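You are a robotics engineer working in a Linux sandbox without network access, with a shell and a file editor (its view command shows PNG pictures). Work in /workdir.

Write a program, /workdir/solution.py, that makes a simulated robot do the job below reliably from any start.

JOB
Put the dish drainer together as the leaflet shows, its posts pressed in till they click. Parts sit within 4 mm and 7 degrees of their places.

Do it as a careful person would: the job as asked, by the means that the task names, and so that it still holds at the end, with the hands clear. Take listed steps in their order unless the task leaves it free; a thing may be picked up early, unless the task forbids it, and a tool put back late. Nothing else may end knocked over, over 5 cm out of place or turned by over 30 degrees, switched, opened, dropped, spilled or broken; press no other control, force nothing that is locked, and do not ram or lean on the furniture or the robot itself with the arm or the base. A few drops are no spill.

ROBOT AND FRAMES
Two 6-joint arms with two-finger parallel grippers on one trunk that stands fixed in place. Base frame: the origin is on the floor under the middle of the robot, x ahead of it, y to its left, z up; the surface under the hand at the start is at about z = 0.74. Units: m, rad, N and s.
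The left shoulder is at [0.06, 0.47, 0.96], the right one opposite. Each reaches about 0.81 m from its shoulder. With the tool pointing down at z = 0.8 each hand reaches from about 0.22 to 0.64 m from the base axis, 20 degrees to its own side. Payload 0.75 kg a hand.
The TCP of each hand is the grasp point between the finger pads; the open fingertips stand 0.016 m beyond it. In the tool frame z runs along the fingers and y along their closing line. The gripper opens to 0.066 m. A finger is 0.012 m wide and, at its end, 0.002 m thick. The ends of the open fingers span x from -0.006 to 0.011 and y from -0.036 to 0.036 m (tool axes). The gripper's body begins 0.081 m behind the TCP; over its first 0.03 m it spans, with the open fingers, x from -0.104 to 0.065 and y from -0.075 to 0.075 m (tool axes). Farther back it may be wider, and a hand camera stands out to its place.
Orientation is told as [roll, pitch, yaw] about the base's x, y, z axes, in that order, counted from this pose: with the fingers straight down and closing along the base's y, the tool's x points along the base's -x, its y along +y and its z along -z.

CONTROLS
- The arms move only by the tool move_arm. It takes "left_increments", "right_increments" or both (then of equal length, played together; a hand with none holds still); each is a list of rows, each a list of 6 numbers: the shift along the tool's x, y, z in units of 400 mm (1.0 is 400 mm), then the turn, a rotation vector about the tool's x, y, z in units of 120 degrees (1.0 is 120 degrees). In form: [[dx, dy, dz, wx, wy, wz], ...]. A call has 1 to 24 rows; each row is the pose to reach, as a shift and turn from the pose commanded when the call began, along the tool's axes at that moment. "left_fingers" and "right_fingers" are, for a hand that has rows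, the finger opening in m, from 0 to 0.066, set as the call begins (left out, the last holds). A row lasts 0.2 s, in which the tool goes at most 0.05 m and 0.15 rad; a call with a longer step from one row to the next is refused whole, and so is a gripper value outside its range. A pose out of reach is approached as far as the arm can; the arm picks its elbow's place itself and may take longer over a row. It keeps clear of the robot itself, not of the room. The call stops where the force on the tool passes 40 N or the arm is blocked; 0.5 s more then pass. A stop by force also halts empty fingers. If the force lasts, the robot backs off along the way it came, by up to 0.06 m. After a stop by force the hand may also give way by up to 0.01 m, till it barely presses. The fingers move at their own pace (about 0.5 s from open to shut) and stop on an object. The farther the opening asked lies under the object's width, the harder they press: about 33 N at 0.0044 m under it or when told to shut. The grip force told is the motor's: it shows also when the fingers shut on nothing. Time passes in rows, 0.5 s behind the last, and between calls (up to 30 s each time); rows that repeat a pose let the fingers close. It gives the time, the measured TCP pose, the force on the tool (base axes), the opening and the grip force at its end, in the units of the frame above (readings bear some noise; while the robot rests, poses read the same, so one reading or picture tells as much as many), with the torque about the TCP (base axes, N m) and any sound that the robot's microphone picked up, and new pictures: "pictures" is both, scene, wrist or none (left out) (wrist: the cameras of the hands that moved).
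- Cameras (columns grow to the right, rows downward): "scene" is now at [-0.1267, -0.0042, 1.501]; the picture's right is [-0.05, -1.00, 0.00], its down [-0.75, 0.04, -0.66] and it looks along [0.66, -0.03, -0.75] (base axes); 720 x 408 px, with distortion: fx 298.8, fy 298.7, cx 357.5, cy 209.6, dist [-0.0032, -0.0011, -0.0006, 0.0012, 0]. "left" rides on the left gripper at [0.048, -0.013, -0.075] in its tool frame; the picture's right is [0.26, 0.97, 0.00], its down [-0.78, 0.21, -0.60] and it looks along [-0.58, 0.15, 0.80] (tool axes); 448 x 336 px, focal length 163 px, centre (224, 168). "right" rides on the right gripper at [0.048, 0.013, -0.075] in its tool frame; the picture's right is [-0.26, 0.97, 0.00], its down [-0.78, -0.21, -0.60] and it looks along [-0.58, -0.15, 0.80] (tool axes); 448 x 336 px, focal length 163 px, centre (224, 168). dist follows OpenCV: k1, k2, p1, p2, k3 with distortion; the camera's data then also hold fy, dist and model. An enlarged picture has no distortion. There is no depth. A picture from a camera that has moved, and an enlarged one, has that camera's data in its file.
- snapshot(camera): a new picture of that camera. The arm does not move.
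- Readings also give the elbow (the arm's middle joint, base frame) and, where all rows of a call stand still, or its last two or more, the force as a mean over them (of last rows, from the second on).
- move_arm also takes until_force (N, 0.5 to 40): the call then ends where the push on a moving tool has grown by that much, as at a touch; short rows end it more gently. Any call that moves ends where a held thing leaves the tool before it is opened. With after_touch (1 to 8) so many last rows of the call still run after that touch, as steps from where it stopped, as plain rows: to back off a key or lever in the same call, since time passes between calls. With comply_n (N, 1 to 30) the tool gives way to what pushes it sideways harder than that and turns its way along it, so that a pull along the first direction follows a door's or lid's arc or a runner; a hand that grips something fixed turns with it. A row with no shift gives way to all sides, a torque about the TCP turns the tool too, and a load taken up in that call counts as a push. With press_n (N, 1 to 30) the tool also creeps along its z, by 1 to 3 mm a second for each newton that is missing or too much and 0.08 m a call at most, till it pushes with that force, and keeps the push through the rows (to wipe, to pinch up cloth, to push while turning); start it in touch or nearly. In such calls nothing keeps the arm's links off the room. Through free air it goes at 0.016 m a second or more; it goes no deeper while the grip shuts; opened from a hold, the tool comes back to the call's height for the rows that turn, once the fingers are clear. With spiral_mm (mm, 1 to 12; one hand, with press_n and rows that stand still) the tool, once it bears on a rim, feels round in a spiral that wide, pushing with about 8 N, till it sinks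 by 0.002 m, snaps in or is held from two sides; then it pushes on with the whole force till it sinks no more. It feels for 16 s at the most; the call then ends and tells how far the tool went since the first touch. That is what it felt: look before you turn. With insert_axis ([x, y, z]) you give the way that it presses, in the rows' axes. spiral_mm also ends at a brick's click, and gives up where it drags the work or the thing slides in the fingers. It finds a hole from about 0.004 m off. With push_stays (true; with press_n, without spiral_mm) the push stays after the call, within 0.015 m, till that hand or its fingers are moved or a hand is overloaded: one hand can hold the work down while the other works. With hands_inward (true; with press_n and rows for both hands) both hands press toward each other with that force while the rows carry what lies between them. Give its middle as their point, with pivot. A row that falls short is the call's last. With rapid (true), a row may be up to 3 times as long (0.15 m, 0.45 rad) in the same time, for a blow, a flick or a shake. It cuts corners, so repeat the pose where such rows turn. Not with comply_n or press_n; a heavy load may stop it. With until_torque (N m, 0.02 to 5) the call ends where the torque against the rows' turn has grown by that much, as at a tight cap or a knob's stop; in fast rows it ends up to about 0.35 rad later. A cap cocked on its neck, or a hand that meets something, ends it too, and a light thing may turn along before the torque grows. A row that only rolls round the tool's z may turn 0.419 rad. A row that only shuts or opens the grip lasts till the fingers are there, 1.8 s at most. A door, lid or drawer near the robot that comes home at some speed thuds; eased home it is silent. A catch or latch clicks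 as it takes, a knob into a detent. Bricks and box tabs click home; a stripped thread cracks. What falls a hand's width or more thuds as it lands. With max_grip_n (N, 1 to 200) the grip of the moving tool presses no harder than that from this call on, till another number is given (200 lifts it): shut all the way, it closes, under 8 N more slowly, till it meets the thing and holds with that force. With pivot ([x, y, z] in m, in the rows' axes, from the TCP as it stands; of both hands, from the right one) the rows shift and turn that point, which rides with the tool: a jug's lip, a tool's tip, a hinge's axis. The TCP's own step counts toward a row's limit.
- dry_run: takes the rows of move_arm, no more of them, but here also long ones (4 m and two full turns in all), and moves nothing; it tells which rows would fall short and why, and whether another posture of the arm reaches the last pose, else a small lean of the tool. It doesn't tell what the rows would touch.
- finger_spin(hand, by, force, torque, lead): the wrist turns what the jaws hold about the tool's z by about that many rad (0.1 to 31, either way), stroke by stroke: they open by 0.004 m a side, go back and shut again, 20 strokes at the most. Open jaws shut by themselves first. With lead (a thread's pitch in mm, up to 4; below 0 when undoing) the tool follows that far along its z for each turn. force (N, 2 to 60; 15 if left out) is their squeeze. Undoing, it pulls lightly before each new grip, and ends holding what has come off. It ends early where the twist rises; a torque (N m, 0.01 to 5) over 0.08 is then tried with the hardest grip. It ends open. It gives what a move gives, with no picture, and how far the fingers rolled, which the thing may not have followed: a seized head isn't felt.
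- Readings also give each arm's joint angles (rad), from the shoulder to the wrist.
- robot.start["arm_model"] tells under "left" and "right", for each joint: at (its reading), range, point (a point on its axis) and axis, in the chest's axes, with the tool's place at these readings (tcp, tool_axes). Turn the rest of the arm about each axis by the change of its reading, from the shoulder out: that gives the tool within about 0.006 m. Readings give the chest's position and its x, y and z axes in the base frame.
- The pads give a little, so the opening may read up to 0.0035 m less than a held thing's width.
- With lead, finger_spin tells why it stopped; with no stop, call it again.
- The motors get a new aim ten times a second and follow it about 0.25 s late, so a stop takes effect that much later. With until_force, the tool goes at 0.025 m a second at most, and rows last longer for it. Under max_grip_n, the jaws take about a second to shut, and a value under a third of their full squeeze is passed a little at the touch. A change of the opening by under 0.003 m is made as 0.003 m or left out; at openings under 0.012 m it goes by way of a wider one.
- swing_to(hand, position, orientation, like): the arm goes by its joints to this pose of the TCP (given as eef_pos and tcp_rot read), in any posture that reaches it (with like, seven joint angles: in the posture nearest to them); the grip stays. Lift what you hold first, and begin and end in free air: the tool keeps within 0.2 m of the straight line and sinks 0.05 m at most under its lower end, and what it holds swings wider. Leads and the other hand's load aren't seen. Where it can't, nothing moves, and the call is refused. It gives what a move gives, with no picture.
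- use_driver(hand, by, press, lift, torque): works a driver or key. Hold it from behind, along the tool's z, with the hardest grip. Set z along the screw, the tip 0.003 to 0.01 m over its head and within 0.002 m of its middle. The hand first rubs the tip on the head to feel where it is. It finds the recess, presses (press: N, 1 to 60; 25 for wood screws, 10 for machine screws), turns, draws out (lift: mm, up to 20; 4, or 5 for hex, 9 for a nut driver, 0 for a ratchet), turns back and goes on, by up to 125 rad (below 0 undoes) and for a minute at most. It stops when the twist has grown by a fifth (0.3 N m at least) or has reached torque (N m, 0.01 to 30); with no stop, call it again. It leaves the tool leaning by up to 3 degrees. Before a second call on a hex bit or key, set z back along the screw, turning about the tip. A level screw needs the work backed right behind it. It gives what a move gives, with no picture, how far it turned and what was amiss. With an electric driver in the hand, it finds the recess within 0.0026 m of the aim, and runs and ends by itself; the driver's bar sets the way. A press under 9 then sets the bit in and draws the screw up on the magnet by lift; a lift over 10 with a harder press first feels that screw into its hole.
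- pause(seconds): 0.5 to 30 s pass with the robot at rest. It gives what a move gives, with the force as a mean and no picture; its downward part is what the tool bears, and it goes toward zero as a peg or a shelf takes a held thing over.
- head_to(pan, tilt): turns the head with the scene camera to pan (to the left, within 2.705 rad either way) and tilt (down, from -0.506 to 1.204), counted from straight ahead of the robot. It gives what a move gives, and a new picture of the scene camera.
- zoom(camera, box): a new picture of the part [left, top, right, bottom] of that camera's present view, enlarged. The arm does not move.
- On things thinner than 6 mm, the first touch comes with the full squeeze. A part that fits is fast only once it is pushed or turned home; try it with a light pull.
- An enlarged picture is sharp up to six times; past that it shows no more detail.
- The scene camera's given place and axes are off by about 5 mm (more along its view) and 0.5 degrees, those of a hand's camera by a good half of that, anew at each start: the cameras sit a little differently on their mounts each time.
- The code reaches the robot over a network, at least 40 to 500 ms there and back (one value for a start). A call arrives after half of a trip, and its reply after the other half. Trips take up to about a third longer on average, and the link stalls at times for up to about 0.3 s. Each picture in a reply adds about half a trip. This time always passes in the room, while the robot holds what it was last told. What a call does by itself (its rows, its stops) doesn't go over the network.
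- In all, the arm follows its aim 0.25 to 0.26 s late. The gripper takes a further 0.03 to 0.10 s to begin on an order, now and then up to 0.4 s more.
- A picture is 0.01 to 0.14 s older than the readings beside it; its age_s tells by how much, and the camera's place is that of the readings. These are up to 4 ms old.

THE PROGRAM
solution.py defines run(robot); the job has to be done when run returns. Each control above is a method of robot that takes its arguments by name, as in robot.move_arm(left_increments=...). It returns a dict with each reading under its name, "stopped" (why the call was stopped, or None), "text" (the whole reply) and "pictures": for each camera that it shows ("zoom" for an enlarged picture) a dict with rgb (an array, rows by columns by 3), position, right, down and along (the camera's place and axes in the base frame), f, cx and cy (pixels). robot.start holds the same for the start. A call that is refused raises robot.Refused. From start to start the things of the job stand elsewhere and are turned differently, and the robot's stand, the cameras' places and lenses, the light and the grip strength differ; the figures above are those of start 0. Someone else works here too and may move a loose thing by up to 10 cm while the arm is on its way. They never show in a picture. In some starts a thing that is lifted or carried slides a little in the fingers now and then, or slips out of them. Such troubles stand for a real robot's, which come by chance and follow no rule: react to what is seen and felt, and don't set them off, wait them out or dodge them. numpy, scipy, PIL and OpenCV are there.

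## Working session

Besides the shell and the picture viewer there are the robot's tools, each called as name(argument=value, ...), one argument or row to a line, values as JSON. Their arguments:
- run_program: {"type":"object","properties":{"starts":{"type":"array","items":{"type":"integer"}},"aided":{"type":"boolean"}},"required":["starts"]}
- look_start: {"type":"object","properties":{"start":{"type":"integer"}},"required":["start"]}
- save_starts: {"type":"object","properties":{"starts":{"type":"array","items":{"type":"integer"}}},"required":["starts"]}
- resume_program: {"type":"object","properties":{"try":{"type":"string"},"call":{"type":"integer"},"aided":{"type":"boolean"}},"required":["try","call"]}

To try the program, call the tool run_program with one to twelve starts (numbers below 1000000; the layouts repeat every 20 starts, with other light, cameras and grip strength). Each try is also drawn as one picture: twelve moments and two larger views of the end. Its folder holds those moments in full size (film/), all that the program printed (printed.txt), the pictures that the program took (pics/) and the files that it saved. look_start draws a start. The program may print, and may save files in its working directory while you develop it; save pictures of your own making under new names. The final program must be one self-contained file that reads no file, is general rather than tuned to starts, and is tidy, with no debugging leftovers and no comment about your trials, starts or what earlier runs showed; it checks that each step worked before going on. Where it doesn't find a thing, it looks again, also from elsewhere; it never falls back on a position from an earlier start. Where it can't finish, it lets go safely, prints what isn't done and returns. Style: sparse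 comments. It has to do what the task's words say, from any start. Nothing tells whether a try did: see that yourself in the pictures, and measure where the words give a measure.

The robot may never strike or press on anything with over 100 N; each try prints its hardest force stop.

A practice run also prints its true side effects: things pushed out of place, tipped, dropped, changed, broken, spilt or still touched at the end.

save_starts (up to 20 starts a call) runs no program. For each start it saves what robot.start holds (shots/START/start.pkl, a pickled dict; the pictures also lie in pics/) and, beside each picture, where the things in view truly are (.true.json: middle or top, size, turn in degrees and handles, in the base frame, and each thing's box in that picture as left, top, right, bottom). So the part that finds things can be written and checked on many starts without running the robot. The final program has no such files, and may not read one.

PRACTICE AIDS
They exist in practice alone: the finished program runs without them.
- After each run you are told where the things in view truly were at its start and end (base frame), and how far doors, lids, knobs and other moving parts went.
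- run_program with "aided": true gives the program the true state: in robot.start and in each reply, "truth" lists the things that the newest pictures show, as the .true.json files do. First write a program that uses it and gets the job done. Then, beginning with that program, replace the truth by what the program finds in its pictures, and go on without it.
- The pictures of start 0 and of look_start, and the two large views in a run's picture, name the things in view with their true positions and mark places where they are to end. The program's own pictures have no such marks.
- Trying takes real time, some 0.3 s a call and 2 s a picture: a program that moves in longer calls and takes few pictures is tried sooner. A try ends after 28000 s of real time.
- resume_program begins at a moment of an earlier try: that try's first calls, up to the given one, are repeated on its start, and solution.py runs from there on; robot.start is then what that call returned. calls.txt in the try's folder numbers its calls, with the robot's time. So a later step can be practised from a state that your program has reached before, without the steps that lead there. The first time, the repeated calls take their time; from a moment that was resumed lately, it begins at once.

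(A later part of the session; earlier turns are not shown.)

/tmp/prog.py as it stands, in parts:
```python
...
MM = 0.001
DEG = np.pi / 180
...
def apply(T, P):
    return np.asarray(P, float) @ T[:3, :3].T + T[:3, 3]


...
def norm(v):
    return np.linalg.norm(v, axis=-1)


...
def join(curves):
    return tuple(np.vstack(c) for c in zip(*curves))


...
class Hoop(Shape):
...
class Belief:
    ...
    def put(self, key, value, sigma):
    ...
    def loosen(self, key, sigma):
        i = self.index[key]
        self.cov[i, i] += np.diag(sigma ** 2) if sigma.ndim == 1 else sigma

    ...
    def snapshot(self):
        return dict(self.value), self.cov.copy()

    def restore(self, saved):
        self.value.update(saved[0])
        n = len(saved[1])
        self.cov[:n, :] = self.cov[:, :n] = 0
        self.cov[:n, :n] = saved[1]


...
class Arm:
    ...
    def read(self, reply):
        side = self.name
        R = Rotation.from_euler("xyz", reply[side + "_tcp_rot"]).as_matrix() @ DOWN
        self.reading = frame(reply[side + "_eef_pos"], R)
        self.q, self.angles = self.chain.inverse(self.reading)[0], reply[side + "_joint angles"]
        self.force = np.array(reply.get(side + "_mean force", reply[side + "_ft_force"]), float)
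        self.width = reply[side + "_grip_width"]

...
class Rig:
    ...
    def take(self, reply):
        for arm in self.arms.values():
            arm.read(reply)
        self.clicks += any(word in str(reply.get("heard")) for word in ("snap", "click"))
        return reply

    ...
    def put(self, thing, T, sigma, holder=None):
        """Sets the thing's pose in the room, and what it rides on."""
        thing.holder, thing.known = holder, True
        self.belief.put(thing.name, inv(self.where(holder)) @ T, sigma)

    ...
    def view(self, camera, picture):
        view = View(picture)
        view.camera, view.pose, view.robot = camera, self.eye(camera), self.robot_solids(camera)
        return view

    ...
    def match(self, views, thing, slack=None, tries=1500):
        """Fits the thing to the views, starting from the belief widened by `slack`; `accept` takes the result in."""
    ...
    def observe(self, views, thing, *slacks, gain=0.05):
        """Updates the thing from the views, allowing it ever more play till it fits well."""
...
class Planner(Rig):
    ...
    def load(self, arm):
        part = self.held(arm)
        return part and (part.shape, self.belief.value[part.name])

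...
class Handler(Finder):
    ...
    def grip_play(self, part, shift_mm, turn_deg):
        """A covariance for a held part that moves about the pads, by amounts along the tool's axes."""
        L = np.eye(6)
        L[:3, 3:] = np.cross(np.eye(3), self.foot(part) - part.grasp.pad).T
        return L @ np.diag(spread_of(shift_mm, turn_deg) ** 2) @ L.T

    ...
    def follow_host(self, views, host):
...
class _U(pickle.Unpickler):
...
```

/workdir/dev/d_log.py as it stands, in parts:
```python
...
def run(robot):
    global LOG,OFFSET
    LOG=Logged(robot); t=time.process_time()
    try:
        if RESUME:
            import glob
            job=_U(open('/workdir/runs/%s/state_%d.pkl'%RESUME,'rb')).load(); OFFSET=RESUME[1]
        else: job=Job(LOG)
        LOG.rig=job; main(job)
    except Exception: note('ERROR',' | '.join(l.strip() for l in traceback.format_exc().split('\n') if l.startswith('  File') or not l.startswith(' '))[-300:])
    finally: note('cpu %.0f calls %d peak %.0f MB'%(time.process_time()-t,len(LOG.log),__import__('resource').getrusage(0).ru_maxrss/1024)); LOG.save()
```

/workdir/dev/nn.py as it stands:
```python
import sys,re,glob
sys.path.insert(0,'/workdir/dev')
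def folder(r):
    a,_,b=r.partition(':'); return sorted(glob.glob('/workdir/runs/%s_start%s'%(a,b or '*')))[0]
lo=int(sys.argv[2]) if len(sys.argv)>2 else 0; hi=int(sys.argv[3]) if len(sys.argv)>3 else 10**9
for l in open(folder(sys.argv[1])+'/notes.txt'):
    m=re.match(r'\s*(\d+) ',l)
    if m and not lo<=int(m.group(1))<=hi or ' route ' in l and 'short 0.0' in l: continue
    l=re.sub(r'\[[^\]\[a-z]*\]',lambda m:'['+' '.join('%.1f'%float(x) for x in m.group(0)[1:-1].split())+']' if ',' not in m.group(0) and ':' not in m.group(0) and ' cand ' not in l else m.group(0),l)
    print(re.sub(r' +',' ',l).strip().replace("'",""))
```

```bash
cd /workdir/dev; mkdir -p old/v40; cp s?_*.py old/v40/; cat > k23.py <<'E'
import glob,re,collections
# in-hand looks: supports by stage
rows=[]
for f in sorted(glob.glob('/workdir/runs/0[34]*_start*/notes.txt')):
    if int(f.split('/')[3][:3])<30: continue
    L=open(f).read().split('\n'); cur=[]
    for l in L:
        m=re.match(r"\s*(\d+)\s+see (\w+(?: \w+)?) (\[.*\]) (\d) s([\d.]+) n(\d+) m(-?\d+) x([\d.]+)",l)
        if m and m.group(3).count(',')==2 and m.group(2) not in('base','hoop board','post board'):
            if m.group(4)=='0': cur=[]
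            cur.append((m.group(1),m.group(2),float(m.group(5)),float(m.group(8))))
        elif 'standing' in l and cur:
            rows.append((f.split('/')[3],cur,l.split('standing')[1])); cur=[]
        elif 'TROUBLE' in l and cur: rows.append((f.split('/')[3],cur,l)); cur=[]
c=collections.Counter((r[1][0][1].split()[0],len(r[1])) for r in rows); print(sorted(c.items()))
import numpy as np
s=np.array([r[1][0][2] for r in rows if r[1][0][1].startswith('hoop')]); print('hoop stage0',np.percentile(s,[1,5,25,50,75]))
for r in rows:
    cur=r[1]
    if len(cur)>1 and max(x[2] for x in cur[1:])>cur[0][2]+0.03: print(r[0],cur[0][0],cur[0][1],[(x[2],x[3]) for x in cur],r[2])
E
python k23.py
```

```text
[(('cutlery', 1), 61), (('cutlery', 2), 1), (('cutlery', 3), 12), (('divider', 1), 112), (('divider', 2), 1), (('hoop', 1), 339), (('hoop', 2), 8), (('hoop', 3), 14), (('post', 1), 283), (('post', 2), 1), (('post', 3), 5), (('sponge', 1), 51), (('sponge', 2), 1), (('sponge', 3), 12)]
hoop stage0 [0.606 0.65  0.73  0.76  0.8  ]
034_start124 250 hoop 4 [(0.66, 1.3), (0.66, 0.5), (0.7, 0.6)]  [ 3.74 36.12  1.82]
034_start124 375 hoop 6 [(0.65, 1.2), (0.69, 0.9), (0.54, 0.6)]  [ 4.57 34.39  2.47]
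034_start124 424 sponge dish [(0.68, 1.2), (0.75, 0.8)]  [ 0.92 28.96  1.75]
034_start127 302 hoop 5 [(0.61, 1.6), (0.68, 0.9)]  [ 3.08 38.22  0.95]
034_start129 514 cutlery cup [(0.73, 1.3), (0.79, 1.4)]  [0.78 8.8  0.47]
034_start71 435 sponge dish [(0.73, 4.1), (0.77, 1.3), (0.78, 1.1)]  [1.68 3.06 2.37]
035_start2 420 hoop 1 [(0.64, 1.8), (0.74, 1.2)]  [ 0.77 16.44  1.91]
036_start2 133 cutlery cup [(0.66, 2.7), (0.73, 3.1), (0.72, 3.1)]  [ 1.4  32.72  0.57]
037_start163 253 hoop 4 [(0.63, 1.9), (0.8, 0.9)]  [ 6.79 34.14  4.18]
037_start163 451 sponge dish [(0.67, 2.0), (0.74, 0.9), (0.74, 0.8)]  [ 1.13 28.95  0.87]
037_start165 483 cutlery cup [(0.72, 0.9), (0.74, 0.8), (0.76, 1.6)]  [0.38 9.24 0.5 ]
037_start170 703 post 1 [(0.53, 4.0), (0.74, 1.1)]  [ 6.63 27.27  8.23]
037_start172 257 hoop 4 [(0.59, 1.3), (0.56, 1.0), (0.64, 0.7)]  [ 3.7  35.68  0.21]
037_start172 1009 hoop 4 [(0.6, 0.6), (0.71, 1.5)]  [ 8.7  14.38  1.82]
037_start172 1023 hoop 4 [(0.59, 2.1), (0.6, 0.5), (0.63, 1.1)]  [ 4.16 28.14  2.61]
037_start172 1041 hoop 4 [(0.58, 1.9), (0.68, 1.0)]  [ 8.06 12.7   1.78]
037_start172 1050 hoop 4 [(0.65, 1.7), (0.71, 1.2)]  [ 7.96 23.39  2.19]
038_start176 132 hoop 2 [(0.65, 1.6), (0.75, 0.7)]  [ 5.36 33.83  1.72]
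038_start176 536 cutlery cup [(0.73, 1.5), (0.74, 1.4), (0.78, 1.7)]  [0.9  9.88 0.56]
038_start177 429 sponge dish [(0.68, 1.4), (0.73, 0.4), (0.73, 0.4)]  [ 3.17 30.04  0.37]
038_start195 584 divider 2 [(0.57, 2.6), (0.9, 1.7)]  [ 2.07 -0.03  1.7 ]
040_start205 195 hoop 3 [(0.65, 1.2), (0.78, 0.5)]  [ 0.35 12.4   0.52]
```

```bash
cd /workdir/dev; python nn.py 037:172 940 1100 | grep -v "feed\|draw\|sink" | cut -c1-150 | head -70; cat k22.py
```

```text
940 see post 4 [scene, right] 0 s0.80 n126 m28 x1.4
940 PLACED post 4 [0.8 0.3 0.7]
944 see base [scene] 0 s0.66 n289 m86 x0.4
945 see hoop board [scene] 0 s0.71 n351 m114 x0.4
946 see post board [scene] 0 s0.63 n299 m80 x1.5
947 see cutlery cup [scene] 0 s0.75 n313 m61 x0.8
948 see sponge dish [scene] 0 s0.90 n225 m53 x0.4
949 see hoop 1 [scene] 0 s0.77 n128 m23 x1.2
950 see hoop 2 [scene] 0 s0.76 n128 m24 x0.4
951 see hoop 3 [scene] 0 s0.73 n130 m27 x0.2
952 see hoop 4 [scene] 0 s0.49 n128 m8 x1.4
952 see hoop 4 [scene] 1 s0.58 n162 m9 x2.8
953 see hoop 5 [scene] 0 s0.74 n128 m28 x0.4
954 see hoop 6 [scene] 0 s0.69 n130 m23 x0.3
955 see divider 1 [scene] 0 s0.99 n40 m13 x0.3
956 see divider 2 [scene] 0 s0.99 n40 m12 x0.5
957 see post 1 [scene] 0 s0.90 n71 m24 x0.6
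958 see post 2 [scene] 0 s0.82 n71 m20 x0.5
959 see post 3 [scene] 0 s0.84 n70 m20 x0.3
960 see post 4 [scene] 0 s0.89 n71 m22 x0.3
960 plan [2.8 left 6]
960 plan [2.8 left 6]
960 FETCH hoop 4 left 2.76 lean 30 [0.0 39.9 81.5]
964 see base [scene] 0 s0.75 n166 m65 x0.4
964 see hoop 4 [left, scene] 0 s0.27 n162 m-9 x2.5
964 see hoop 4 [left, scene] 1 s0.64 n148 m23 x3.1
964 plan [1.9 left 6]
964 FETCH hoop 4 left 1.92 lean 34 [0.0 39.9 81.5]
967 see base [scene] 0 s0.69 n196 m67 x0.4
967 see hoop 4 [left, scene] 0 s0.67 n150 m20 x1.5
974 grip 1.9 [-0.2 -0.1 -0.5] [0.2 -0.2 -0.1]
981 see base [left, scene] 0 s0.65 n376 m107 x0.9
981 host moved [0.1 0.0 -0.3] [-0.1 0.1 0.0]
986 see base [left, scene] 0 s0.70 n358 m111 x0.9
986 host moved [0.1 -0.0 -0.2] [-0.0 0.0 0.1]
987 plan [1.1 left 104]
987 DELIVER hoop 4 1.06 True
991 see base [left, scene, right] 0 s0.71 n484 m149 x1.2
991 see hoop 4 [left, scene, right] 0 s0.67 n184 m44 x3.1
991 standing [1.6 38.6 2.3]
1009 see base [left, scene, right] 0 s0.64 n431 m116 x1.1
1009 see hoop 4 [left, scene, right] 0 s0.60 n146 m28 x0.6
1009 see hoop 4 [left, scene, right] 1 s0.71 n179 m50 x1.5
1009 standing [8.7 14.4 1.8]
1023 see base [left, scene, right] 0 s0.69 n493 m142 x0.9
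1023 see hoop 4 [left, scene, right] 0 s0.59 n193 m37 x2.1
1023 see hoop 4 [left, scene, right] 1 s0.60 n194 m40 x0.5
1023 see hoop 4 [left, scene, right] 2 s0.63 n205 m41 x1.1
1023 standing [4.2 28.1 2.6]
1041 see base [left, scene, right] 0 s0.63 n455 m119 x0.7
1041 see hoop 4 [left, scene, right] 0 s0.58 n173 m29 x1.9
1041 see hoop 4 [left, scene, right] 1 s0.68 n172 m39 x1.0
1041 standing [8.1 12.7 1.8]
1044 see base [left, scene, right] 0 s0.65 n461 m123 x0.8
1044 see hoop 4 [left, scene, right] 0 s0.61 n172 m30 x0.3
1044 see hoop 4 [left, scene, right] 1 s0.62 n167 m34 x0.4
1044 see hoop 4 [left, scene, right] 2 s0.60 n163 m30 x0.5
1044 standing [7.7 12.5 1.8]
1050 see base [left, scene, right] 0 s0.68 n482 m139 x0.8
1050 see hoop 4 [left, scene, right] 0 s0.65 n206 m46 x1.7
1050 see hoop 4 [left, scene, right] 1 s0.71 n207 m53 x1.2
1050 standing [8.0 23.4 2.2]
1063 see base [left, scene, right] 0 s0.64 n455 m121 x1.0
1063 see hoop 4 [left, scene, right] 0 s0.66 n188 m44 x1.2
1063 standing [1.2 12.8 1.2]
1078 see hoop 4 [scene, left] 0 s0.46 n152 m9 x1.8
1078 see hoop 4 [scene, left] 1 s0.47 n170 m6 x2.0
1078 see hoop 4 [scene, left] 0 s0.55 n170 m16 x3.4
1078 see hoop 4 [scene, left] 1 s0.45 n163 m6 x1.9
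1078 TROUBLE the hoop 4 is not seen in its place
import pickle,numpy as np
from off import *
from collections import defaultdict
R=pickle.load(open('/tmp/k18.pkl','rb'))
for pitch in (10,-30):
    G=defaultdict(list)
    for r in R:
        if round(r['pitch']/10)*10==pitch and r['bear']==0:
            def y(T):
                P=apply(T,np.vstack([Hoop.feet,mm((0,22,85),(0,-22,85))]))/MM; return P[:,1]
            G[r['run']].append(np.r_[y(r['held'][0]),y(r['held'][-1])])
    A=np.vstack([np.array(v) for v in G.values()]); W=np.vstack([np.array(v)-np.mean(v,0) for v in G.values() if len(v)>1]); n=sum(len(v)-1 for v in G.values())
    print(pitch,len(A),'mean',A.mean(0),'sd',A.std(0),'max',np.abs(A-A.mean(0)).max(0),'within',np.sqrt((W**2).sum(0)/n))
```

```bash
cd /workdir/dev; cat k18.py; cat u.py | head -40; python nn.py 037:172 205 300 | grep -v "feed\|sink" | cut -c1-150 | head -50
```

```text
from off import *
import re
R=[]
for d in sorted(glob.glob('/workdir/runs/03[3478]_*')+glob.glob('/workdir/runs/04*')):
    try: L=pickle.load(open(d+'/log.pkl','rb'))
    except Exception: continue
    if 'arm_model' not in L[0][2] or L[0][2]['clock']>0: continue
    g=Job(Fake(L[0][2])); N=open(d+'/notes.txt').read().split('\n'); cur=None
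    by={t.name:t for t in g.things}; by.update(g.arms)
    def state(i):
        j=max(k for k in range(i+1) if 'left_eef_pos' in L[k][2]); g.take(L[j][2]); v=L[i+1][3]
        g.belief.value.update(v[0])
        for name,(h,kn) in v[1].items(): by[name].holder=by.get(h); by[name].known=kn
    for l in N:
        m=re.match(r'\s*(\d+) +(\S+) ?(.*)',l)
        if not m: continue
        i,w,rest=int(m.group(1)),m.group(2),m.group(3)
        if w=='DELIVER':
            cur=None
            if rest.startswith('hoop'): cur=dict(run=d.split('/')[-1].replace('_start',':'),i=i,name=rest[:6],n=0,bear=0,looks=[],held=[],see=[]); R.append(cur)
        if w in('PLACED','TROUBLE'): cur=None
        if not cur: continue
        p=by[cur['name']]
        if w=='see' and 'hoop' in rest: cur['see'].append(rest.split('] ')[1])
        if w=='standing':
            state(i); cur['looks'].append([float(x) for x in rest.strip('[] ').split()]); cur['held'].append(g.belief.value[p.name]); a=p.holder
            if len(cur['looks'])==1 and isinstance(a,Arm):
                T=a.pose; cur['cam']=(T[:3,:3]@a.mount[:3,3])[0]<0   # camera on the near side
                cur['x']=T[0,0]; cur['lean']=np.arctan2(T[0,2],-T[2,2])/DEG; cur['far']=T[0,3]>g.where(p)[0,3]
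                cur['pitch']=np.arctan2(cur['held'][0][0,2],-cur['held'][0][2,2])/DEG; cur['sidex']=np.sign(cur['held'][0][0,3])
        if w=='feed': cur['n']+=1; cur['bear']+=float(rest.split('[')[3].split(']')[0].split()[2])>4.5
R=[r for r in R if 'x' in r and len(r['looks'])>1]
pickle.dump(R,open('/tmp/k18.pkl','wb'))
from collections import defaultdict
G=defaultdict(list)
for r in R: G[(round(r['pitch']/10)*10,int(r['sidex']),'camnear' if r['x']<0 else 'camfar','gripfar' if r['far'] else 'gripnear')].append(r)
for k,S in sorted(G.items()):
    ch=np.array([norm(apply(r['held'][0],Hoop.feet)-apply(r['held'][-1],Hoop.feet)).max()/MM for r in S])
    side=np.array([r['looks'][-1][0] for r in S]); sup=np.array([float(r['see'][0].split()[1][1:]) for r in S])
    print(k,len(S),'bore %d long %d'%(sum(r['bear']>0 for r in S),sum(r['bear']>3 for r in S)),'change',np.percentile(ch,[50,90,100]),'side',np.percentile(side,[50,90,100]),'sup',np.percentile(sup,[0,10,50]),[(r['run'],r['i'],r['name'][-1]) for r in S if r['bear']>3])
import pickle,numpy as np,cv2,sys
from x_lib import *
np.set_printoptions(precision=4,suppress=True,linewidth=200)
def folder(r):
    import glob
    a,_,b=r.partition(':'); return sorted(glob.glob('/workdir/runs/%s_start%s'%(a,b or '*')))[0]
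def load(run): 
    import glob
    L=pickle.load(open(folder(run)+'/log.pkl','rb')); d=folder(run)
    F=sorted(glob.glob(d+'/pics/*.png'),key=lambda f:int(f.split('/')[-1].split('_')[0]))
    for e in L[:0:-1]:
        for c,p in list(e[2].get('pictures',{}).items()):
            f=F.pop(); assert f.endswith(c+'.png')
            if 'rgb' not in p: e[2]['pictures'][c]=Lazy(p,f)
    return L
class Lazy(dict):
    def __init__(s,p,f): super().__init__(p); s.f=f
    def __missing__(s,k):
        assert k=='rgb'; return cv2.imread(s.f)[:,:,::-1].copy()
def pics(L): return [(i,n,c,p) for i,(n,k,r,_) in enumerate(L) for c,p in r.get('pictures',{}).items()]
def bp(p,uv,z):
    uv=np.atleast_2d(uv).astype(float)
    d=p['along']+np.outer((uv[:,0]-p['cx'])/p['f'],p['right'])+np.outer((uv[:,1]-p['cy'])/p['f'],p['down'])
    return p['position']+d*((z-p['position'][2])/d[:,2])[:,None]
def save(name,im): cv2.imwrite(f'/workdir/pics/{name}.png',np.ascontiguousarray(im[:,:,::-1]) if im.ndim==3 else im)
def tile(ims,nc,size=None):
    if size: ims=[cv2.resize(i,size,interpolation=cv2.INTER_AREA) for i in ims]
    H=max(i.shape[0] for i in ims);W=max(i.shape[1] for i in ims)
    ims=[np.pad(i,((0,H-i.shape[0]),(0,W-i.shape[1]),(0,0))) for i in ims]
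    while len(ims)%nc: ims.append(ims[0]*0)
    return np.vstack([np.hstack(ims[i:i+nc]) for i in range(0,len(ims),nc)])
from s1_core import *
def draw(sights,x=None,s=2,gain=None,crop=None):
    sights=sights if isinstance(sights,list) else [sights]
    v=sights[0].view
    im=v.rgb.astype(float); 
    im=255*(im/np.percentile(im,99.5)).clip(0,1)**0.65
    im=cv2.resize(im.astype(np.uint8),None,fx=s,fy=s,interpolation=cv2.INTER_CUBIC)
    for q in sights:
        if x is not None: 
208 see base [left, scene, right] 0 s0.82 n716 m246 x1.0
208 see hoop 3 [left, scene, right] 0 s0.76 n166 m49 x1.4
208 standing [1.4 13.0 1.2]
223 see hoop 3 [scene, left] 0 s0.63 n130 m15 x0.9
223 see hoop 3 [scene, left] 1 s0.60 n127 m16 x1.0
223 PLACED hoop 3 [1.0 0.0 0.2]
223 plan [1.0 left 6]
223 FETCH hoop 4 left 0.97 lean 30 [0.0 39.9 81.5]
228 see hoop board [scene] 0 s0.70 n331 m108 x1.0
228 see hoop 4 [left, scene] 0 s0.73 n222 m49 x0.9
235 grip 4.6 [0.3 0.5 0.4] [-0.1 -0.1 -0.0]
236 draw h 0.0 [0.0 0.0] [0.0 0.0 0.0] [6.2 -1.2 3.0] [0.1 -25.9 -1.9 1.7 1.2 1.1]
237 draw h 3.4 [-0.0 -0.2] [-0.1 0.0 0.1] [2.0 -0.5 -3.1] [-0.7 -47.3 -1.5 3.2 1.8 0.6]
238 draw h 6.8 [0.5 -0.5] [-0.1 0.0 0.1] [0.6 -0.5 -3.2] [-0.8 -46.9 -4.6 4.3 4.1 0.9]
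239 draw h 10.4 [-0.2 -0.1] [0.0 0.2 0.1] [-0.1 0.0 -3.1] [-0.9 -45.0 -10.8 4.6 8.9 2.0]
240 draw h 14.7 [0.1 0.1] [0.2 0.1 -0.0] [-0.2 -0.1 -3.0] [0.2 -43.5 -12.7 2.5 9.6 3.6]
242 see hoop board [left, scene] 0 s0.73 n506 m177 x1.4
242 host moved [0.3 -0.1 -0.4] [0.0 0.0 -0.1]
243 draw h 19.0 [-0.3 0.1] [0.1 -0.1 -0.1] [-0.9 0.5 -2.9] [1.1 -47.5 -6.0 1.4 3.8 3.6]
244 draw h 22.9 [-0.1 0.1] [0.1 -0.1 -0.1] [0.7 -0.0 -2.7] [1.7 -48.4 -5.0 0.3 2.6 4.2]
245 draw h 27.5 [-0.4 0.3] [0.2 0.1 -0.0] [1.8 -0.5 -3.0] [2.7 -45.8 -6.7 -1.5 4.5 6.0]
246 draw h 31.1 [0.6 -0.0] [0.1 -0.1 0.0] [0.3 -0.1 -3.1] [3.0 -47.2 -7.0 -1.9 3.1 7.1]
247 draw h 34.7 [0.4 0.1] [0.1 -0.0 0.0] [1.0 0.0 -3.0] [3.2 -46.8 -9.2 -2.7 5.6 8.2]
249 see hoop board [left, scene] 0 s0.77 n533 m203 x1.6
249 host moved [0.3 -0.4 -0.3] [0.1 0.1 -0.0]
250 plan [1.0 left 104]
250 DELIVER hoop 4 0.95 True
253 watch base s0.80 n373 m134 x0.4
257 see base [left, scene, right] 0 s0.80 n663 m221 x1.0
257 see hoop 4 [left, scene, right] 0 s0.59 n179 m39 x1.3
257 see hoop 4 [left, scene, right] 1 s0.56 n170 m33 x1.0
257 see hoop 4 [left, scene, right] 2 s0.64 n171 m42 x0.7
257 standing [3.7 35.7 0.2]
277 see base [left, scene, right] 0 s0.79 n606 m201 x1.0
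277 see hoop 4 [left, scene, right] 0 s0.68 n153 m42 x1.2
277 standing [1.4 16.0 0.1]
290 see base [left, scene, right] 0 s0.81 n637 m217 x1.5
290 see hoop 4 [left, scene, right] 0 s0.69 n160 m44 x0.7
290 standing [1.8 29.9 0.7]
```

```bash
cd /workdir/dev; cat > k24.py <<'E'
from off import *
from off import _U
import off,re,os
off.note=lambda *a:None
OUT=[]
for run in sys.argv[2:]:
  for d in sorted(glob.glob('/workdir/runs/%s_start*'%run)):
    if not os.path.exists(d+'/log.pkl'): continue
    key=d.split('/')[-1].replace('_start',':'); L=load(key); N=open(d+'/notes.txt').read().split('\n')
    cases=[]; cur=None; fetched=None
    for l in N:
        m=re.match(r'\s*(\d+) +(\S+) ?(.*)',l)
        if not m: continue
        i,w,rest=int(m.group(1)),m.group(2),m.group(3)
        if w=='FETCH': fetched=dict(name=rest[:6],draw=None)
        if w=='host' and fetched: fetched['draw']=i
        if w=='DELIVER':
            cur=None
            if rest.startswith('hoop') and fetched and fetched['draw']: cur=dict(fetched,i=i,looks=[],bear=0); cases.append(cur)
            fetched=None
        if w in('PLACED','TROUBLE'): cur=None
        if cur and w=='standing': cur['looks'].append(i)
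        if cur and w=='feed': cur['bear']+=float(rest.split('[')[3].split(']')[0].split()[2])>4.5
    for c in cases:
        if not c['looks'] or not os.path.exists(d+'/state_%d.pkl'%c['i']): continue
        g=_U(open(d+'/state_%d.pkl'%c['i'],'rb')).load(); part=next(t for t in g.things if t.name==c['name']); arm=part.holder
        if part.grasp.touches: continue
        base=g.belief.snapshot(); held0=base[0][part.name]
        def views(idx):
            j=max(k for k in range(idx[0]) if 'left_eef_pos' in L[k][2]); g.take(L[j][2])
            return [g.view(L[k][1]['camera'],L[k][2]['pictures']['zoom']) for k in idx]
        def feet(T): return apply(T,Hoop.feet)/MM
        i1=c['looks'][0]; res={}
        Vd=views([c['draw']-1,c['draw']]); Vs=views([i1-2,i1-1,i1])
        for name,sway,step,pre in (('a',2,1,0),('b',.9,.45,0),('c',2,1,1),('d',.9,.45,1)):
            g.belief.restore(base); g.belief.put(part.name,held0,np.zeros(6)); g.belief.loosen(part.name,g.grip_play(part,(1.2,.5,1.2),(sway,2,sway)))
            sup=[]; om=g.match
            def match(*a,**k):
                f=om(*a,**k); sup.append(round(f.support,2)); return f
            if pre:
                views([c['draw']]); g.match=match; g.observe(Vd,part,None); del g.match; res[name+'0']=feet(g.belief.value[part.name])-feet(held0)
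            views([i1]); g.follow_host(Vs,g.base); g.match=match
            g.observe(Vs,part,g.grip_play(part,(.5,.2,.5),(step,1,step)),g.grip_play(part,(4,.5,4),(5,8,5)),g.grip_play(part,(6,.5,6),(12,20,8)))
            del g.match
            res[name]=feet(g.belief.value[part.name])-feet(held0); res[name+'s']=sup
        last=feet(L[c['looks'][-1]+1][3][0][part.name])-feet(held0)
        OUT.append(dict(run=key,c=c,res=res,last=last,pitch=np.arctan2(held0[0,2],-held0[2,2])/DEG))
        print(key,c['i'],c['name'],c['bear'],' '.join('%s %.1f'%(k,norm(res[k]-last).max()) for k in ('a','b','c','d','d0')),res['as'],res['ds'],flush=True)
    pickle.dump(OUT,open('/tmp/k24_%s.pkl'%sys.argv[1],'wb'))
E
export OMP_NUM_THREADS=1 OPENBLAS_NUM_THREADS=1; (timeout 560 python k24.py a 037 > /tmp/k24a.txt 2>&1 &) ; timeout 560 python k24.py b 038 040 > /tmp/k24b.txt 2>&1; cat /tmp/k24a.txt /tmp/k24b.txt
```

```text
037:160 62 hoop 1 0 a 0.8 b 0.7 c 1.5 d 1.4 d0 1.1 [np.float64(0.73)] [np.float64(0.67), np.float64(0.74)]
037:160 128 hoop 2 0 a 0.6 b 1.0 c 1.0 d 1.0 d0 1.7 [np.float64(0.69)] [np.float64(0.73), np.float64(0.67)]
037:160 184 hoop 3 0 a 0.7 b 1.3 c 1.3 d 1.4 d0 2.3 [np.float64(0.7)] [np.float64(0.67), np.float64(0.65), np.float64(0.69), np.float64(0.66)]
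037:160 244 hoop 4 0 a 0.5 b 1.6 c 1.8 d 0.9 d0 2.2 [np.float64(0.65), np.float64(0.53), np.float64(0.57)] [np.float64(0.68), np.float64(0.67)]
037:160 304 hoop 5 0 a 1.0 b 1.0 c 1.2 d 1.0 d0 1.7 [np.float64(0.72)] [np.float64(0.63), np.float64(0.71)]
037:160 363 hoop 6 0 a 0.5 b 0.5 c 0.3 d 0.5 d0 1.5 [np.float64(0.69)] [np.float64(0.67), np.float64(0.63), np.float64(0.7)]
037:162 59 hoop 1 0 a 0.8 b 0.8 c 1.0 d 0.9 d0 0.8 [np.float64(0.82)] [np.float64(0.7), np.float64(0.83)]
037:162 118 hoop 2 0 a 0.8 b 1.2 c 1.1 d 1.2 d0 1.9 [np.float64(0.75)] [np.float64(0.74), np.float64(0.75)]
037:162 180 hoop 3 0 a 1.9 b 1.7 c 2.0 d 5.2 d0 8.4 [np.float64(0.77)] [np.float64(0.81), np.float64(0.59), np.float64(0.7)]
037:162 240 hoop 4 0 a 0.4 b 0.9 c 0.5 d 1.0 d0 2.1 [np.float64(0.69)] [np.float64(0.74), np.float64(0.67)]
037:162 299 hoop 5 0 a 1.3 b 1.3 c 1.3 d 1.3 d0 1.2 [np.float64(0.69)] [np.float64(0.72), np.float64(0.69)]
037:162 359 hoop 6 0 a 0.7 b 0.7 c 1.1 d 0.8 d0 1.9 [np.float64(0.74)] [np.float64(0.68), np.float64(0.74)]
037:163 63 hoop 1 0 a 1.5 b 1.6 c 1.8 d 1.6 d0 2.5 [np.float64(0.79)] [np.float64(0.72), np.float64(0.79)]
037:163 121 hoop 2 0 a 0.7 b 0.7 c 0.9 d 0.9 d0 1.4 [np.float64(0.73)] [np.float64(0.67), np.float64(0.74)]
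037:163 186 hoop 3 0 a 0.8 b 0.7 c 1.1 d 0.8 d0 1.5 [np.float64(0.79)] [np.float64(0.59), np.float64(0.81)]
037:163 246 hoop 4 0 a 1.3 b 1.5 c 1.3 d 1.3 d0 10.5 [np.float64(0.63), np.float64(0.8)] [np.float64(0.62), np.float64(0.62), np.float64(0.81)]
037:163 306 hoop 5 0 a 0.5 b 1.2 c 0.6 d 0.8 d0 1.1 [np.float64(0.76)] [np.float64(0.6), np.float64(0.73)]
037:163 391 hoop 6 0 a 2.0 b 3.8 c 3.1 d 3.8 d0 4.4 [np.float64(0.72)] [np.float64(0.7), np.float64(0.8)]
037:165 60 hoop 1 0 a 0.5 b 1.1 c 1.1 d 1.2 d0 1.5 [np.float64(0.81)] [np.float64(0.68), np.float64(0.81)]
037:165 128 hoop 2 0 a 0.7 b 0.7 c 0.8 d 0.6 d0 1.5 [np.float64(0.81)] [np.float64(0.74), np.float64(0.81)]
037:165 186 hoop 3 0 a 1.5 b 1.4 c 1.4 d 1.7 d0 2.3 [np.float64(0.76)] [np.float64(0.72), np.float64(0.77)]
037:165 246 hoop 4 0 a 0.7 b 0.7 c 0.5 d 0.4 d0 0.5 [np.float64(0.74)] [np.float64(0.69), np.float64(0.72)]
037:165 305 hoop 5 0 a 1.4 b 1.4 c 1.4 d 1.5 d0 2.2 [np.float64(0.78)] [np.float64(0.71), np.float64(0.79)]
037:165 369 hoop 6 0 a 1.0 b 1.0 c 0.9 d 0.9 d0 0.8 [np.float64(0.82)] [np.float64(0.77), np.float64(0.82)]
037:168 60 hoop 1 0 a 0.8 b 0.8 c 0.8 d 0.9 d0 2.0 [np.float64(0.75)] [np.float64(0.76), np.float64(0.75)]
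037:168 117 hoop 2 0 a 1.0 b 1.1 c 1.3 d 1.5 d0 1.6 [np.float64(0.76)] [np.float64(0.76), np.float64(0.74)]
037:168 178 hoop 3 0 a 1.4 b 1.4 c 1.8 d 1.8 d0 2.0 [np.float64(0.73)] [np.float64(0.82), np.float64(0.74)]
037:168 238 hoop 4 0 a 0.8 b 0.8 c 1.0 d 0.9 d0 1.3 [np.float64(0.69)] [np.float64(0.74), np.float64(0.67)]
037:168 294 hoop 5 0 a 0.9 b 0.9 c 0.9 d 0.8 d0 1.5 [np.float64(0.7)] [np.float64(0.7), np.float64(0.7)]
037:168 352 hoop 6 0 a 1.3 b 0.2 c 0.7 d 1.3 d0 1.5 [np.float64(0.8)] [np.float64(0.77), np.float64(0.78)]
037:170 59 hoop 1 0 a 1.3 b 1.5 c 1.5 d 1.5 d0 5.1 [np.float64(0.77)] [np.float64(0.84), np.float64(0.78)]
037:170 116 hoop 2 0 a 0.6 b 0.9 c 1.7 d 1.1 d0 5.0 [np.float64(0.77)] [np.float64(0.82), np.float64(0.8)]
037:170 179 hoop 3 0 a 1.4 b 1.9 c 0.8 d 1.7 d0 4.9 [np.float64(0.68)] [np.float64(0.69), np.float64(0.74)]
037:170 243 hoop 4 0 a 0.6 b 0.7 c 0.6 d 0.6 d0 2.5 [np.float64(0.69)] [np.float64(0.66), np.float64(0.7)]
037:170 303 hoop 5 0 a 1.1 b 1.1 c 1.1 d 2.9 d0 3.0 [np.float64(0.6), np.float64(0.66)] [np.float64(0.69), np.float64(0.69)]
037:170 365 hoop 6 10 a 2.5 b 2.4 c 2.5 d 2.4 d0 2.5 [np.float64(0.64), np.float64(0.67), np.float64(0.67)] [np.float64(0.7), np.float64(0.72)]
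037:172 60 hoop 1 0 a 0.6 b 0.6 c 0.7 d 0.7 d0 2.0 [np.float64(0.82)] [np.float64(0.76), np.float64(0.82)]
037:172 119 hoop 2 0 a 1.5 b 1.2 c 0.9 d 0.5 d0 1.8 [np.float64(0.7)] [np.float64(0.75), np.float64(0.72)]
037:172 181 hoop 3 4 a 3.9 b 3.9 c 4.1 d 3.1 d0 2.9 [np.float64(0.74)] [np.float64(0.69), np.float64(0.77)]
037:172 250 hoop 4 11 a 3.7 b 3.2 c 4.1 d 3.2 d0 4.2 [np.float64(0.6), np.float64(0.59), np.float64(0.61)] [np.float64(0.73), np.float64(0.69)]
037:172 340 hoop 5 0 a 0.3 b 0.4 c 0.6 d 2.8 d0 4.2 [np.float64(0.68)] [np.float64(0.63), np.float64(0.64), np.float64(0.69), np.float64(0.69)]
037:172 398 hoop 6 0 a 1.9 b 0.9 c 0.7 d 0.9 d0 1.6 [np.float64(0.7)] [np.float64(0.76), np.float64(0.79)]
037:172 987 hoop 4 14 a 21.2 b 21.3 c 19.1 d 21.3 d0 18.8 [np.float64(0.68)] [np.float64(0.34), np.float64(0.67)]
037:172 1108 hoop 4 0 a 1.1 b 1.1 c 1.1 d 1.1 d0 1.5 [np.float64(0.67)] [np.float64(0.52), np.float64(0.67)]
037:173 59 hoop 1 0 a 2.4 b 2.3 c 2.3 d 2.4 d0 4.9 [np.float64(0.82)] [np.float64(0.68), np.float64(0.84)]
037:173 117 hoop 2 0 a 1.0 b 1.0 c 1.0 d 1.0 d0 2.4 [np.float64(0.75)] [np.float64(0.69), np.float64(0.75)]
037:173 180 hoop 3 0 a 0.9 b 1.0 c 1.1 d 2.0 d0 1.9 [np.float64(0.82)] [np.float64(0.69), np.float64(0.8)]
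037:173 242 hoop 4 0 a 1.3 b 2.9 c 1.1 d 1.8 d0 1.1 [np.float64(0.73)] [np.float64(0.68), np.float64(0.82)]
037:173 302 hoop 5 0 a 0.6 b 0.7 c 0.6 d 0.6 d0 1.0 [np.float64(0.83)] [np.float64(0.69), np.float64(0.84)]
037:173 361 hoop 6 0 a 2.3 b 2.3 c 2.3 d 2.2 d0 2.4 [np.float64(0.81)] [np.float64(0.7), np.float64(0.8)]
038:174 59 hoop 1 0 a 0.8 b 0.8 c 1.1 d 1.0 d0 1.6 [np.float64(0.87)] [np.float64(0.78), np.float64(0.87)]
038:174 118 hoop 2 0 a 0.2 b 0.2 c 0.8 d 0.8 d0 2.3 [np.float64(0.85)] [np.float64(0.73), np.float64(0.85)]
038:174 179 hoop 3 0 a 1.0 b 1.6 c 1.0 d 1.2 d0 2.1 [np.float64(0.78)] [np.float64(0.83), np.float64(0.76)]
038:174 284 hoop 4 0 a 0.6 b 0.6 c 1.2 d 1.0 d0 2.3 [np.float64(0.82)] [np.float64(0.7), np.float64(0.81)]
038:174 344 hoop 5 0 a 1.0 b 1.0 c 1.2 d 1.1 d0 1.7 [np.float64(0.78)] [np.float64(0.74), np.float64(0.79)]
038:174 403 hoop 6 0 a 0.8 b 0.8 c 1.4 d 0.9 d0 3.4 [np.float64(0.67)] [np.float64(0.69), np.float64(0.66), np.float64(0.73)]
038:176 60 hoop 1 0 a 0.5 b 0.5 c 2.5 d 0.4 d0 1.3 [np.float64(0.79)] [np.float64(0.75), np.float64(0.79)]
038:176 124 hoop 2 0 a 0.7 b 0.9 c 1.0 d 1.6 d0 2.0 [np.float64(0.64), np.float64(0.75)] [np.float64(0.75), np.float64(0.64), np.float64(0.76)]
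038:176 188 hoop 3 0 a 0.7 b 0.7 c 0.6 d 0.7 d0 0.5 [np.float64(0.79)] [np.float64(0.73), np.float64(0.79)]
038:176 246 hoop 4 0 a 0.3 b 0.3 c 0.8 d 1.0 d0 2.8 [np.float64(0.75)] [np.float64(0.65), np.float64(0.8)]
038:176 346 hoop 5 0 a 1.5 b 1.4 c 1.6 d 3.0 d0 4.4 [np.float64(0.76)] [np.float64(0.62), np.float64(0.74)]
038:176 404 hoop 6 0 a 1.3 b 1.3 c 1.2 d 1.2 d0 0.7 [np.float64(0.84)] [np.float64(0.71), np.float64(0.86)]
038:177 58 hoop 1 0 a 2.1 b 0.8 c 0.8 d 0.8 d0 1.4 [np.float64(0.8)] [np.float64(0.72), np.float64(0.79)]
038:177 116 hoop 2 0 a 1.0 b 1.0 c 1.1 d 0.8 d0 1.2 [np.float64(0.74)] [np.float64(0.74), np.float64(0.8)]
038:177 174 hoop 3 0 a 1.8 b 1.8 c 1.6 d 1.6 d0 1.3 [np.float64(0.78)] [np.float64(0.72), np.float64(0.78)]
038:177 235 hoop 4 0 a 1.2 b 1.2 c 1.3 d 1.3 d0 1.4 [np.float64(0.81)] [np.float64(0.71), np.float64(0.8)]
038:177 301 hoop 5 0 a 1.1 b 1.1 c 3.0 d 2.5 d0 2.1 [np.float64(0.75)] [np.float64(0.69), np.float64(0.78)]
038:177 363 hoop 6 0 a 0.4 b 0.4 c 0.5 d 1.2 d0 3.5 [np.float64(0.74)] [np.float64(0.7), np.float64(0.69)]
038:179 58 hoop 1 0 a 1.1 b 1.0 c 0.4 d 0.5 d0 1.9 [np.float64(0.84)] [np.float64(0.77), np.float64(0.85)]
038:179 113 hoop 2 0 a 0.6 b 0.6 c 0.8 d 0.8 d0 1.8 [np.float64(0.86)] [np.float64(0.83), np.float64(0.84)]
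038:179 174 hoop 3 0 a 0.8 b 1.2 c 0.8 d 0.8 d0 1.2 [np.float64(0.82)] [np.float64(0.81), np.float64(0.82)]
038:179 234 hoop 4 0 a 0.5 b 0.4 c 0.8 d 0.8 d0 1.1 [np.float64(0.77)] [np.float64(0.81), np.float64(0.76)]
038:179 295 hoop 5 0 a 0.7 b 1.2 c 1.3 d 1.2 d0 2.5 [np.float64(0.73)] [np.float64(0.73), np.float64(0.74)]
038:179 356 hoop 6 0 a 0.8 b 0.7 c 0.7 d 0.8 d0 1.1 [np.float64(0.69)] [np.float64(0.76), np.float64(0.7)]
038:184 58 hoop 1 0 a 1.3 b 1.2 c 1.2 d 1.2 d0 1.3 [np.float64(0.84)] [np.float64(0.82), np.float64(0.81)]
038:184 116 hoop 2 0 a 0.4 b 0.5 c 0.4 d 0.4 d0 1.0 [np.float64(0.79)] [np.float64(0.8), np.float64(0.8)]
038:184 174 hoop 3 0 a 0.8 b 0.9 c 0.7 d 0.9 d0 1.4 [np.float64(0.78)] [np.float64(0.77), np.float64(0.78)]
038:184 240 hoop 4 0 a 1.4 b 1.5 c 1.7 d 1.8 d0 2.0 [np.float64(0.74)] [np.float64(0.83), np.float64(0.73)]
038:184 301 hoop 5 0 a 1.3 b 1.2 c 1.2 d 1.1 d0 0.9 [np.float64(0.7)] [np.float64(0.81), np.float64(0.7)]
038:184 365 hoop 6 4 a 6.5 b 11.0 c 10.6 d 10.9 d0 10.5 [np.float64(0.63), np.float64(0.64), np.float64(0.63)] [np.float64(0.82), np.float64(0.72)]
038:187 60 hoop 1 0 a 0.5 b 0.6 c 0.8 d 1.0 d0 5.3 [np.float64(0.85)] [np.float64(0.75), np.float64(0.86)]
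038:187 122 hoop 2 0 a 0.6 b 0.8 c 0.5 d 0.6 d0 3.4 [np.float64(0.81)] [np.float64(0.74), np.float64(0.83)]
038:187 182 hoop 3 0 a 1.2 b 1.2 c 1.2 d 1.2 d0 1.3 [np.float64(0.82)] [np.float64(0.74), np.float64(0.82)]
038:187 242 hoop 4 0 a 1.7 b 1.5 c 1.6 d 1.7 d0 2.8 [np.float64(0.73)] [np.float64(0.7), np.float64(0.76)]
038:187 300 hoop 5 0 a 0.4 b 0.5 c 1.1 d 0.7 d0 1.4 [np.float64(0.82)] [np.float64(0.7), np.float64(0.83)]
038:187 360 hoop 6 0 a 1.2 b 0.9 c 1.2 d 1.2 d0 1.2 [np.float64(0.68)] [np.float64(0.74), np.float64(0.66)]
038:190 59 hoop 1 0 a 0.3 b 0.5 c 0.7 d 0.7 d0 0.5 [np.float64(0.82)] [np.float64(0.79), np.float64(0.77)]
038:190 114 hoop 2 1 a 2.1 b 2.6 c 2.5 d 3.3 d0 4.9 [np.float64(0.71)] [np.float64(0.67), np.float64(0.72)]
038:190 176 hoop 3 0 a 1.2 b 1.2 c 0.5 d 1.1 d0 0.6 [np.float64(0.75)] [np.float64(0.65), np.float64(0.75)]
038:190 236 hoop 4 2 a 0.6 b 0.3 c 0.4 d 0.4 d0 0.7 [np.float64(0.71)] [np.float64(0.7), np.float64(0.7)]
038:190 294 hoop 5 0 a 0.6 b 0.6 c 0.7 d 0.7 d0 0.7 [np.float64(0.68)] [np.float64(0.68), np.float64(0.68)]
038:190 350 hoop 6 0 a 0.6 b 0.6 c 1.0 d 0.8 d0 0.9 [np.float64(0.68)] [np.float64(0.69), np.float64(0.7)]
038:195 60 hoop 1 0 a 1.3 b 1.3 c 1.5 d 1.4 d0 1.6 [np.float64(0.82)] [np.float64(0.71), np.float64(0.85)]
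038:195 122 hoop 2 0 a 1.0 b 1.0 c 0.9 d 0.9 d0 1.3 [np.float64(0.84)] [np.float64(0.78), np.float64(0.85)]
038:195 183 hoop 3 0 a 0.6 b 0.7 c 0.7 d 0.7 d0 1.6 [np.float64(0.76)] [np.float64(0.79), np.float64(0.76)]
038:195 249 hoop 4 0 a 0.7 b 0.8 c 1.1 d 1.0 d0 1.6 [np.float64(0.63), np.float64(0.74)] [np.float64(0.69), np.float64(0.75)]
038:195 312 hoop 5 0 a 0.8 b 0.9 c 1.1 d 1.0 d0 2.5 [np.float64(0.71)] [np.float64(0.6), np.float64(0.75)]
038:195 373 hoop 6 0 a 0.5 b 1.2 c 1.3 d 0.8 d0 1.4 [np.float64(0.65), np.float64(0.66), np.float64(0.54)] [np.float64(0.67), np.float64(0.64), np.float64(0.6), np.float64(0.59)]
040:200 61 hoop 1 0 a 1.8 b 2.0 c 2.1 d 3.3 d0 4.5 [np.float64(0.76)] [np.float64(0.67), np.float64(0.72)]
040:200 122 hoop 2 0 a 0.7 b 0.7 c 0.9 d 0.9 d0 1.2 [np.float64(0.75)] [np.float64(0.71), np.float64(0.7)]
040:200 177 hoop 3 0 a 0.3 b 0.7 c 0.3 d 0.2 d0 0.3 [np.float64(0.68)] [np.float64(0.63), np.float64(0.69)]
040:200 235 hoop 4 0 a 1.1 b 0.8 c 0.6 d 0.8 d0 1.4 [np.float64(0.71)] [np.float64(0.59), np.float64(0.65), np.float64(0.7), np.float64(0.71)]
040:200 294 hoop 5 0 a 1.2 b 1.0 c 1.7 d 1.4 d0 2.1 [np.float64(0.71)] [np.float64(0.65), np.float64(0.68)]
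040:200 351 hoop 6 0 a 0.8 b 1.0 c 0.7 d 0.7 d0 1.3 [np.float64(0.69)] [np.float64(0.66), np.float64(0.68)]
040:205 61 hoop 1 0 a 0.9 b 0.9 c 1.0 d 1.0 d0 1.8 [np.float64(0.72)] [np.float64(0.71), np.float64(0.71)]
040:205 118 hoop 2 0 a 1.1 b 1.1 c 0.7 d 1.0 d0 0.8 [np.float64(0.75)] [np.float64(0.8), np.float64(0.75)]
040:205 175 hoop 3 0 a 1.3 b 1.2 c 1.2 d 1.2 d0 1.6 [np.float64(0.76)] [np.float64(0.81), np.float64(0.75)]
040:205 234 hoop 4 0 a 1.3 b 0.5 c 1.2 d 0.5 d0 0.5 [np.float64(0.68)] [np.float64(0.79), np.float64(0.7)]
040:205 297 hoop 5 0 a 0.9 b 0.9 c 0.3 d 0.3 d0 0.6 [np.float64(0.68)] [np.float64(0.78), np.float64(0.65), np.float64(0.63), np.float64(0.57)]
040:205 359 hoop 6 0 a 3.1 b 3.1 c 2.0 d 2.0 d0 2.0 [np.float64(0.82)] [np.float64(0.77), np.float64(0.73)]
040:208 60 hoop 1 0 a 0.9 b 0.9 c 1.0 d 1.1 d0 1.4 [np.float64(0.85)] [np.float64(0.78), np.float64(0.86)]
040:208 117 hoop 2 0 a 0.9 b 0.7 c 0.8 d 0.9 d0 1.2 [np.float64(0.8)] [np.float64(0.82), np.float64(0.81)]
040:208 183 hoop 3 0 a 1.5 b 1.2 c 1.1 d 0.8 d0 0.5 [np.float64(0.78)] [np.float64(0.85), np.float64(0.72)]
040:208 242 hoop 4 0 a 0.7 b 0.7 c 1.1 d 1.1 d0 1.2 [np.float64(0.82)] [np.float64(0.8), np.float64(0.8)]
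040:208 302 hoop 5 0 a 1.4 b 1.0 c 1.1 d 1.2 d0 2.1 [np.float64(0.75)] [np.float64(0.78), np.float64(0.79)]
040:208 362 hoop 6 0 a 1.2 b 1.2 c 1.7 d 2.1 d0 2.0 [np.float64(0.72)] [np.float64(0.72), np.float64(0.7)]
040:209 59 hoop 1 0 a 1.1 b 1.0 c 0.4 d 0.8 d0 3.0 [np.float64(0.72)] [np.float64(0.76), np.float64(0.72)]
040:209 116 hoop 2 0 a 1.2 b 1.3 c 1.4 d 1.3 d0 2.1 [np.float64(0.75)] [np.float64(0.8), np.float64(0.76)]
040:209 175 hoop 3 0 a 0.4 b 0.4 c 0.4 d 0.4 d0 1.2 [np.float64(0.77)] [np.float64(0.72), np.float64(0.77)]
040:209 235 hoop 4 0 a 0.4 b 0.4 c 0.5 d 0.3 d0 1.6 [np.float64(0.74)] [np.float64(0.71), np.float64(0.75)]
040:209 295 hoop 5 0 a 0.3 b 0.7 c 0.2 d 0.3 d0 1.2 [np.float64(0.73)] [np.float64(0.74), np.float64(0.73)]
040:209 352 hoop 6 0 a 2.3 b 2.2 c 2.1 d 2.2 d0 3.0 [np.float64(0.76)] [np.float64(0.71), np.float64(0.76)]
```

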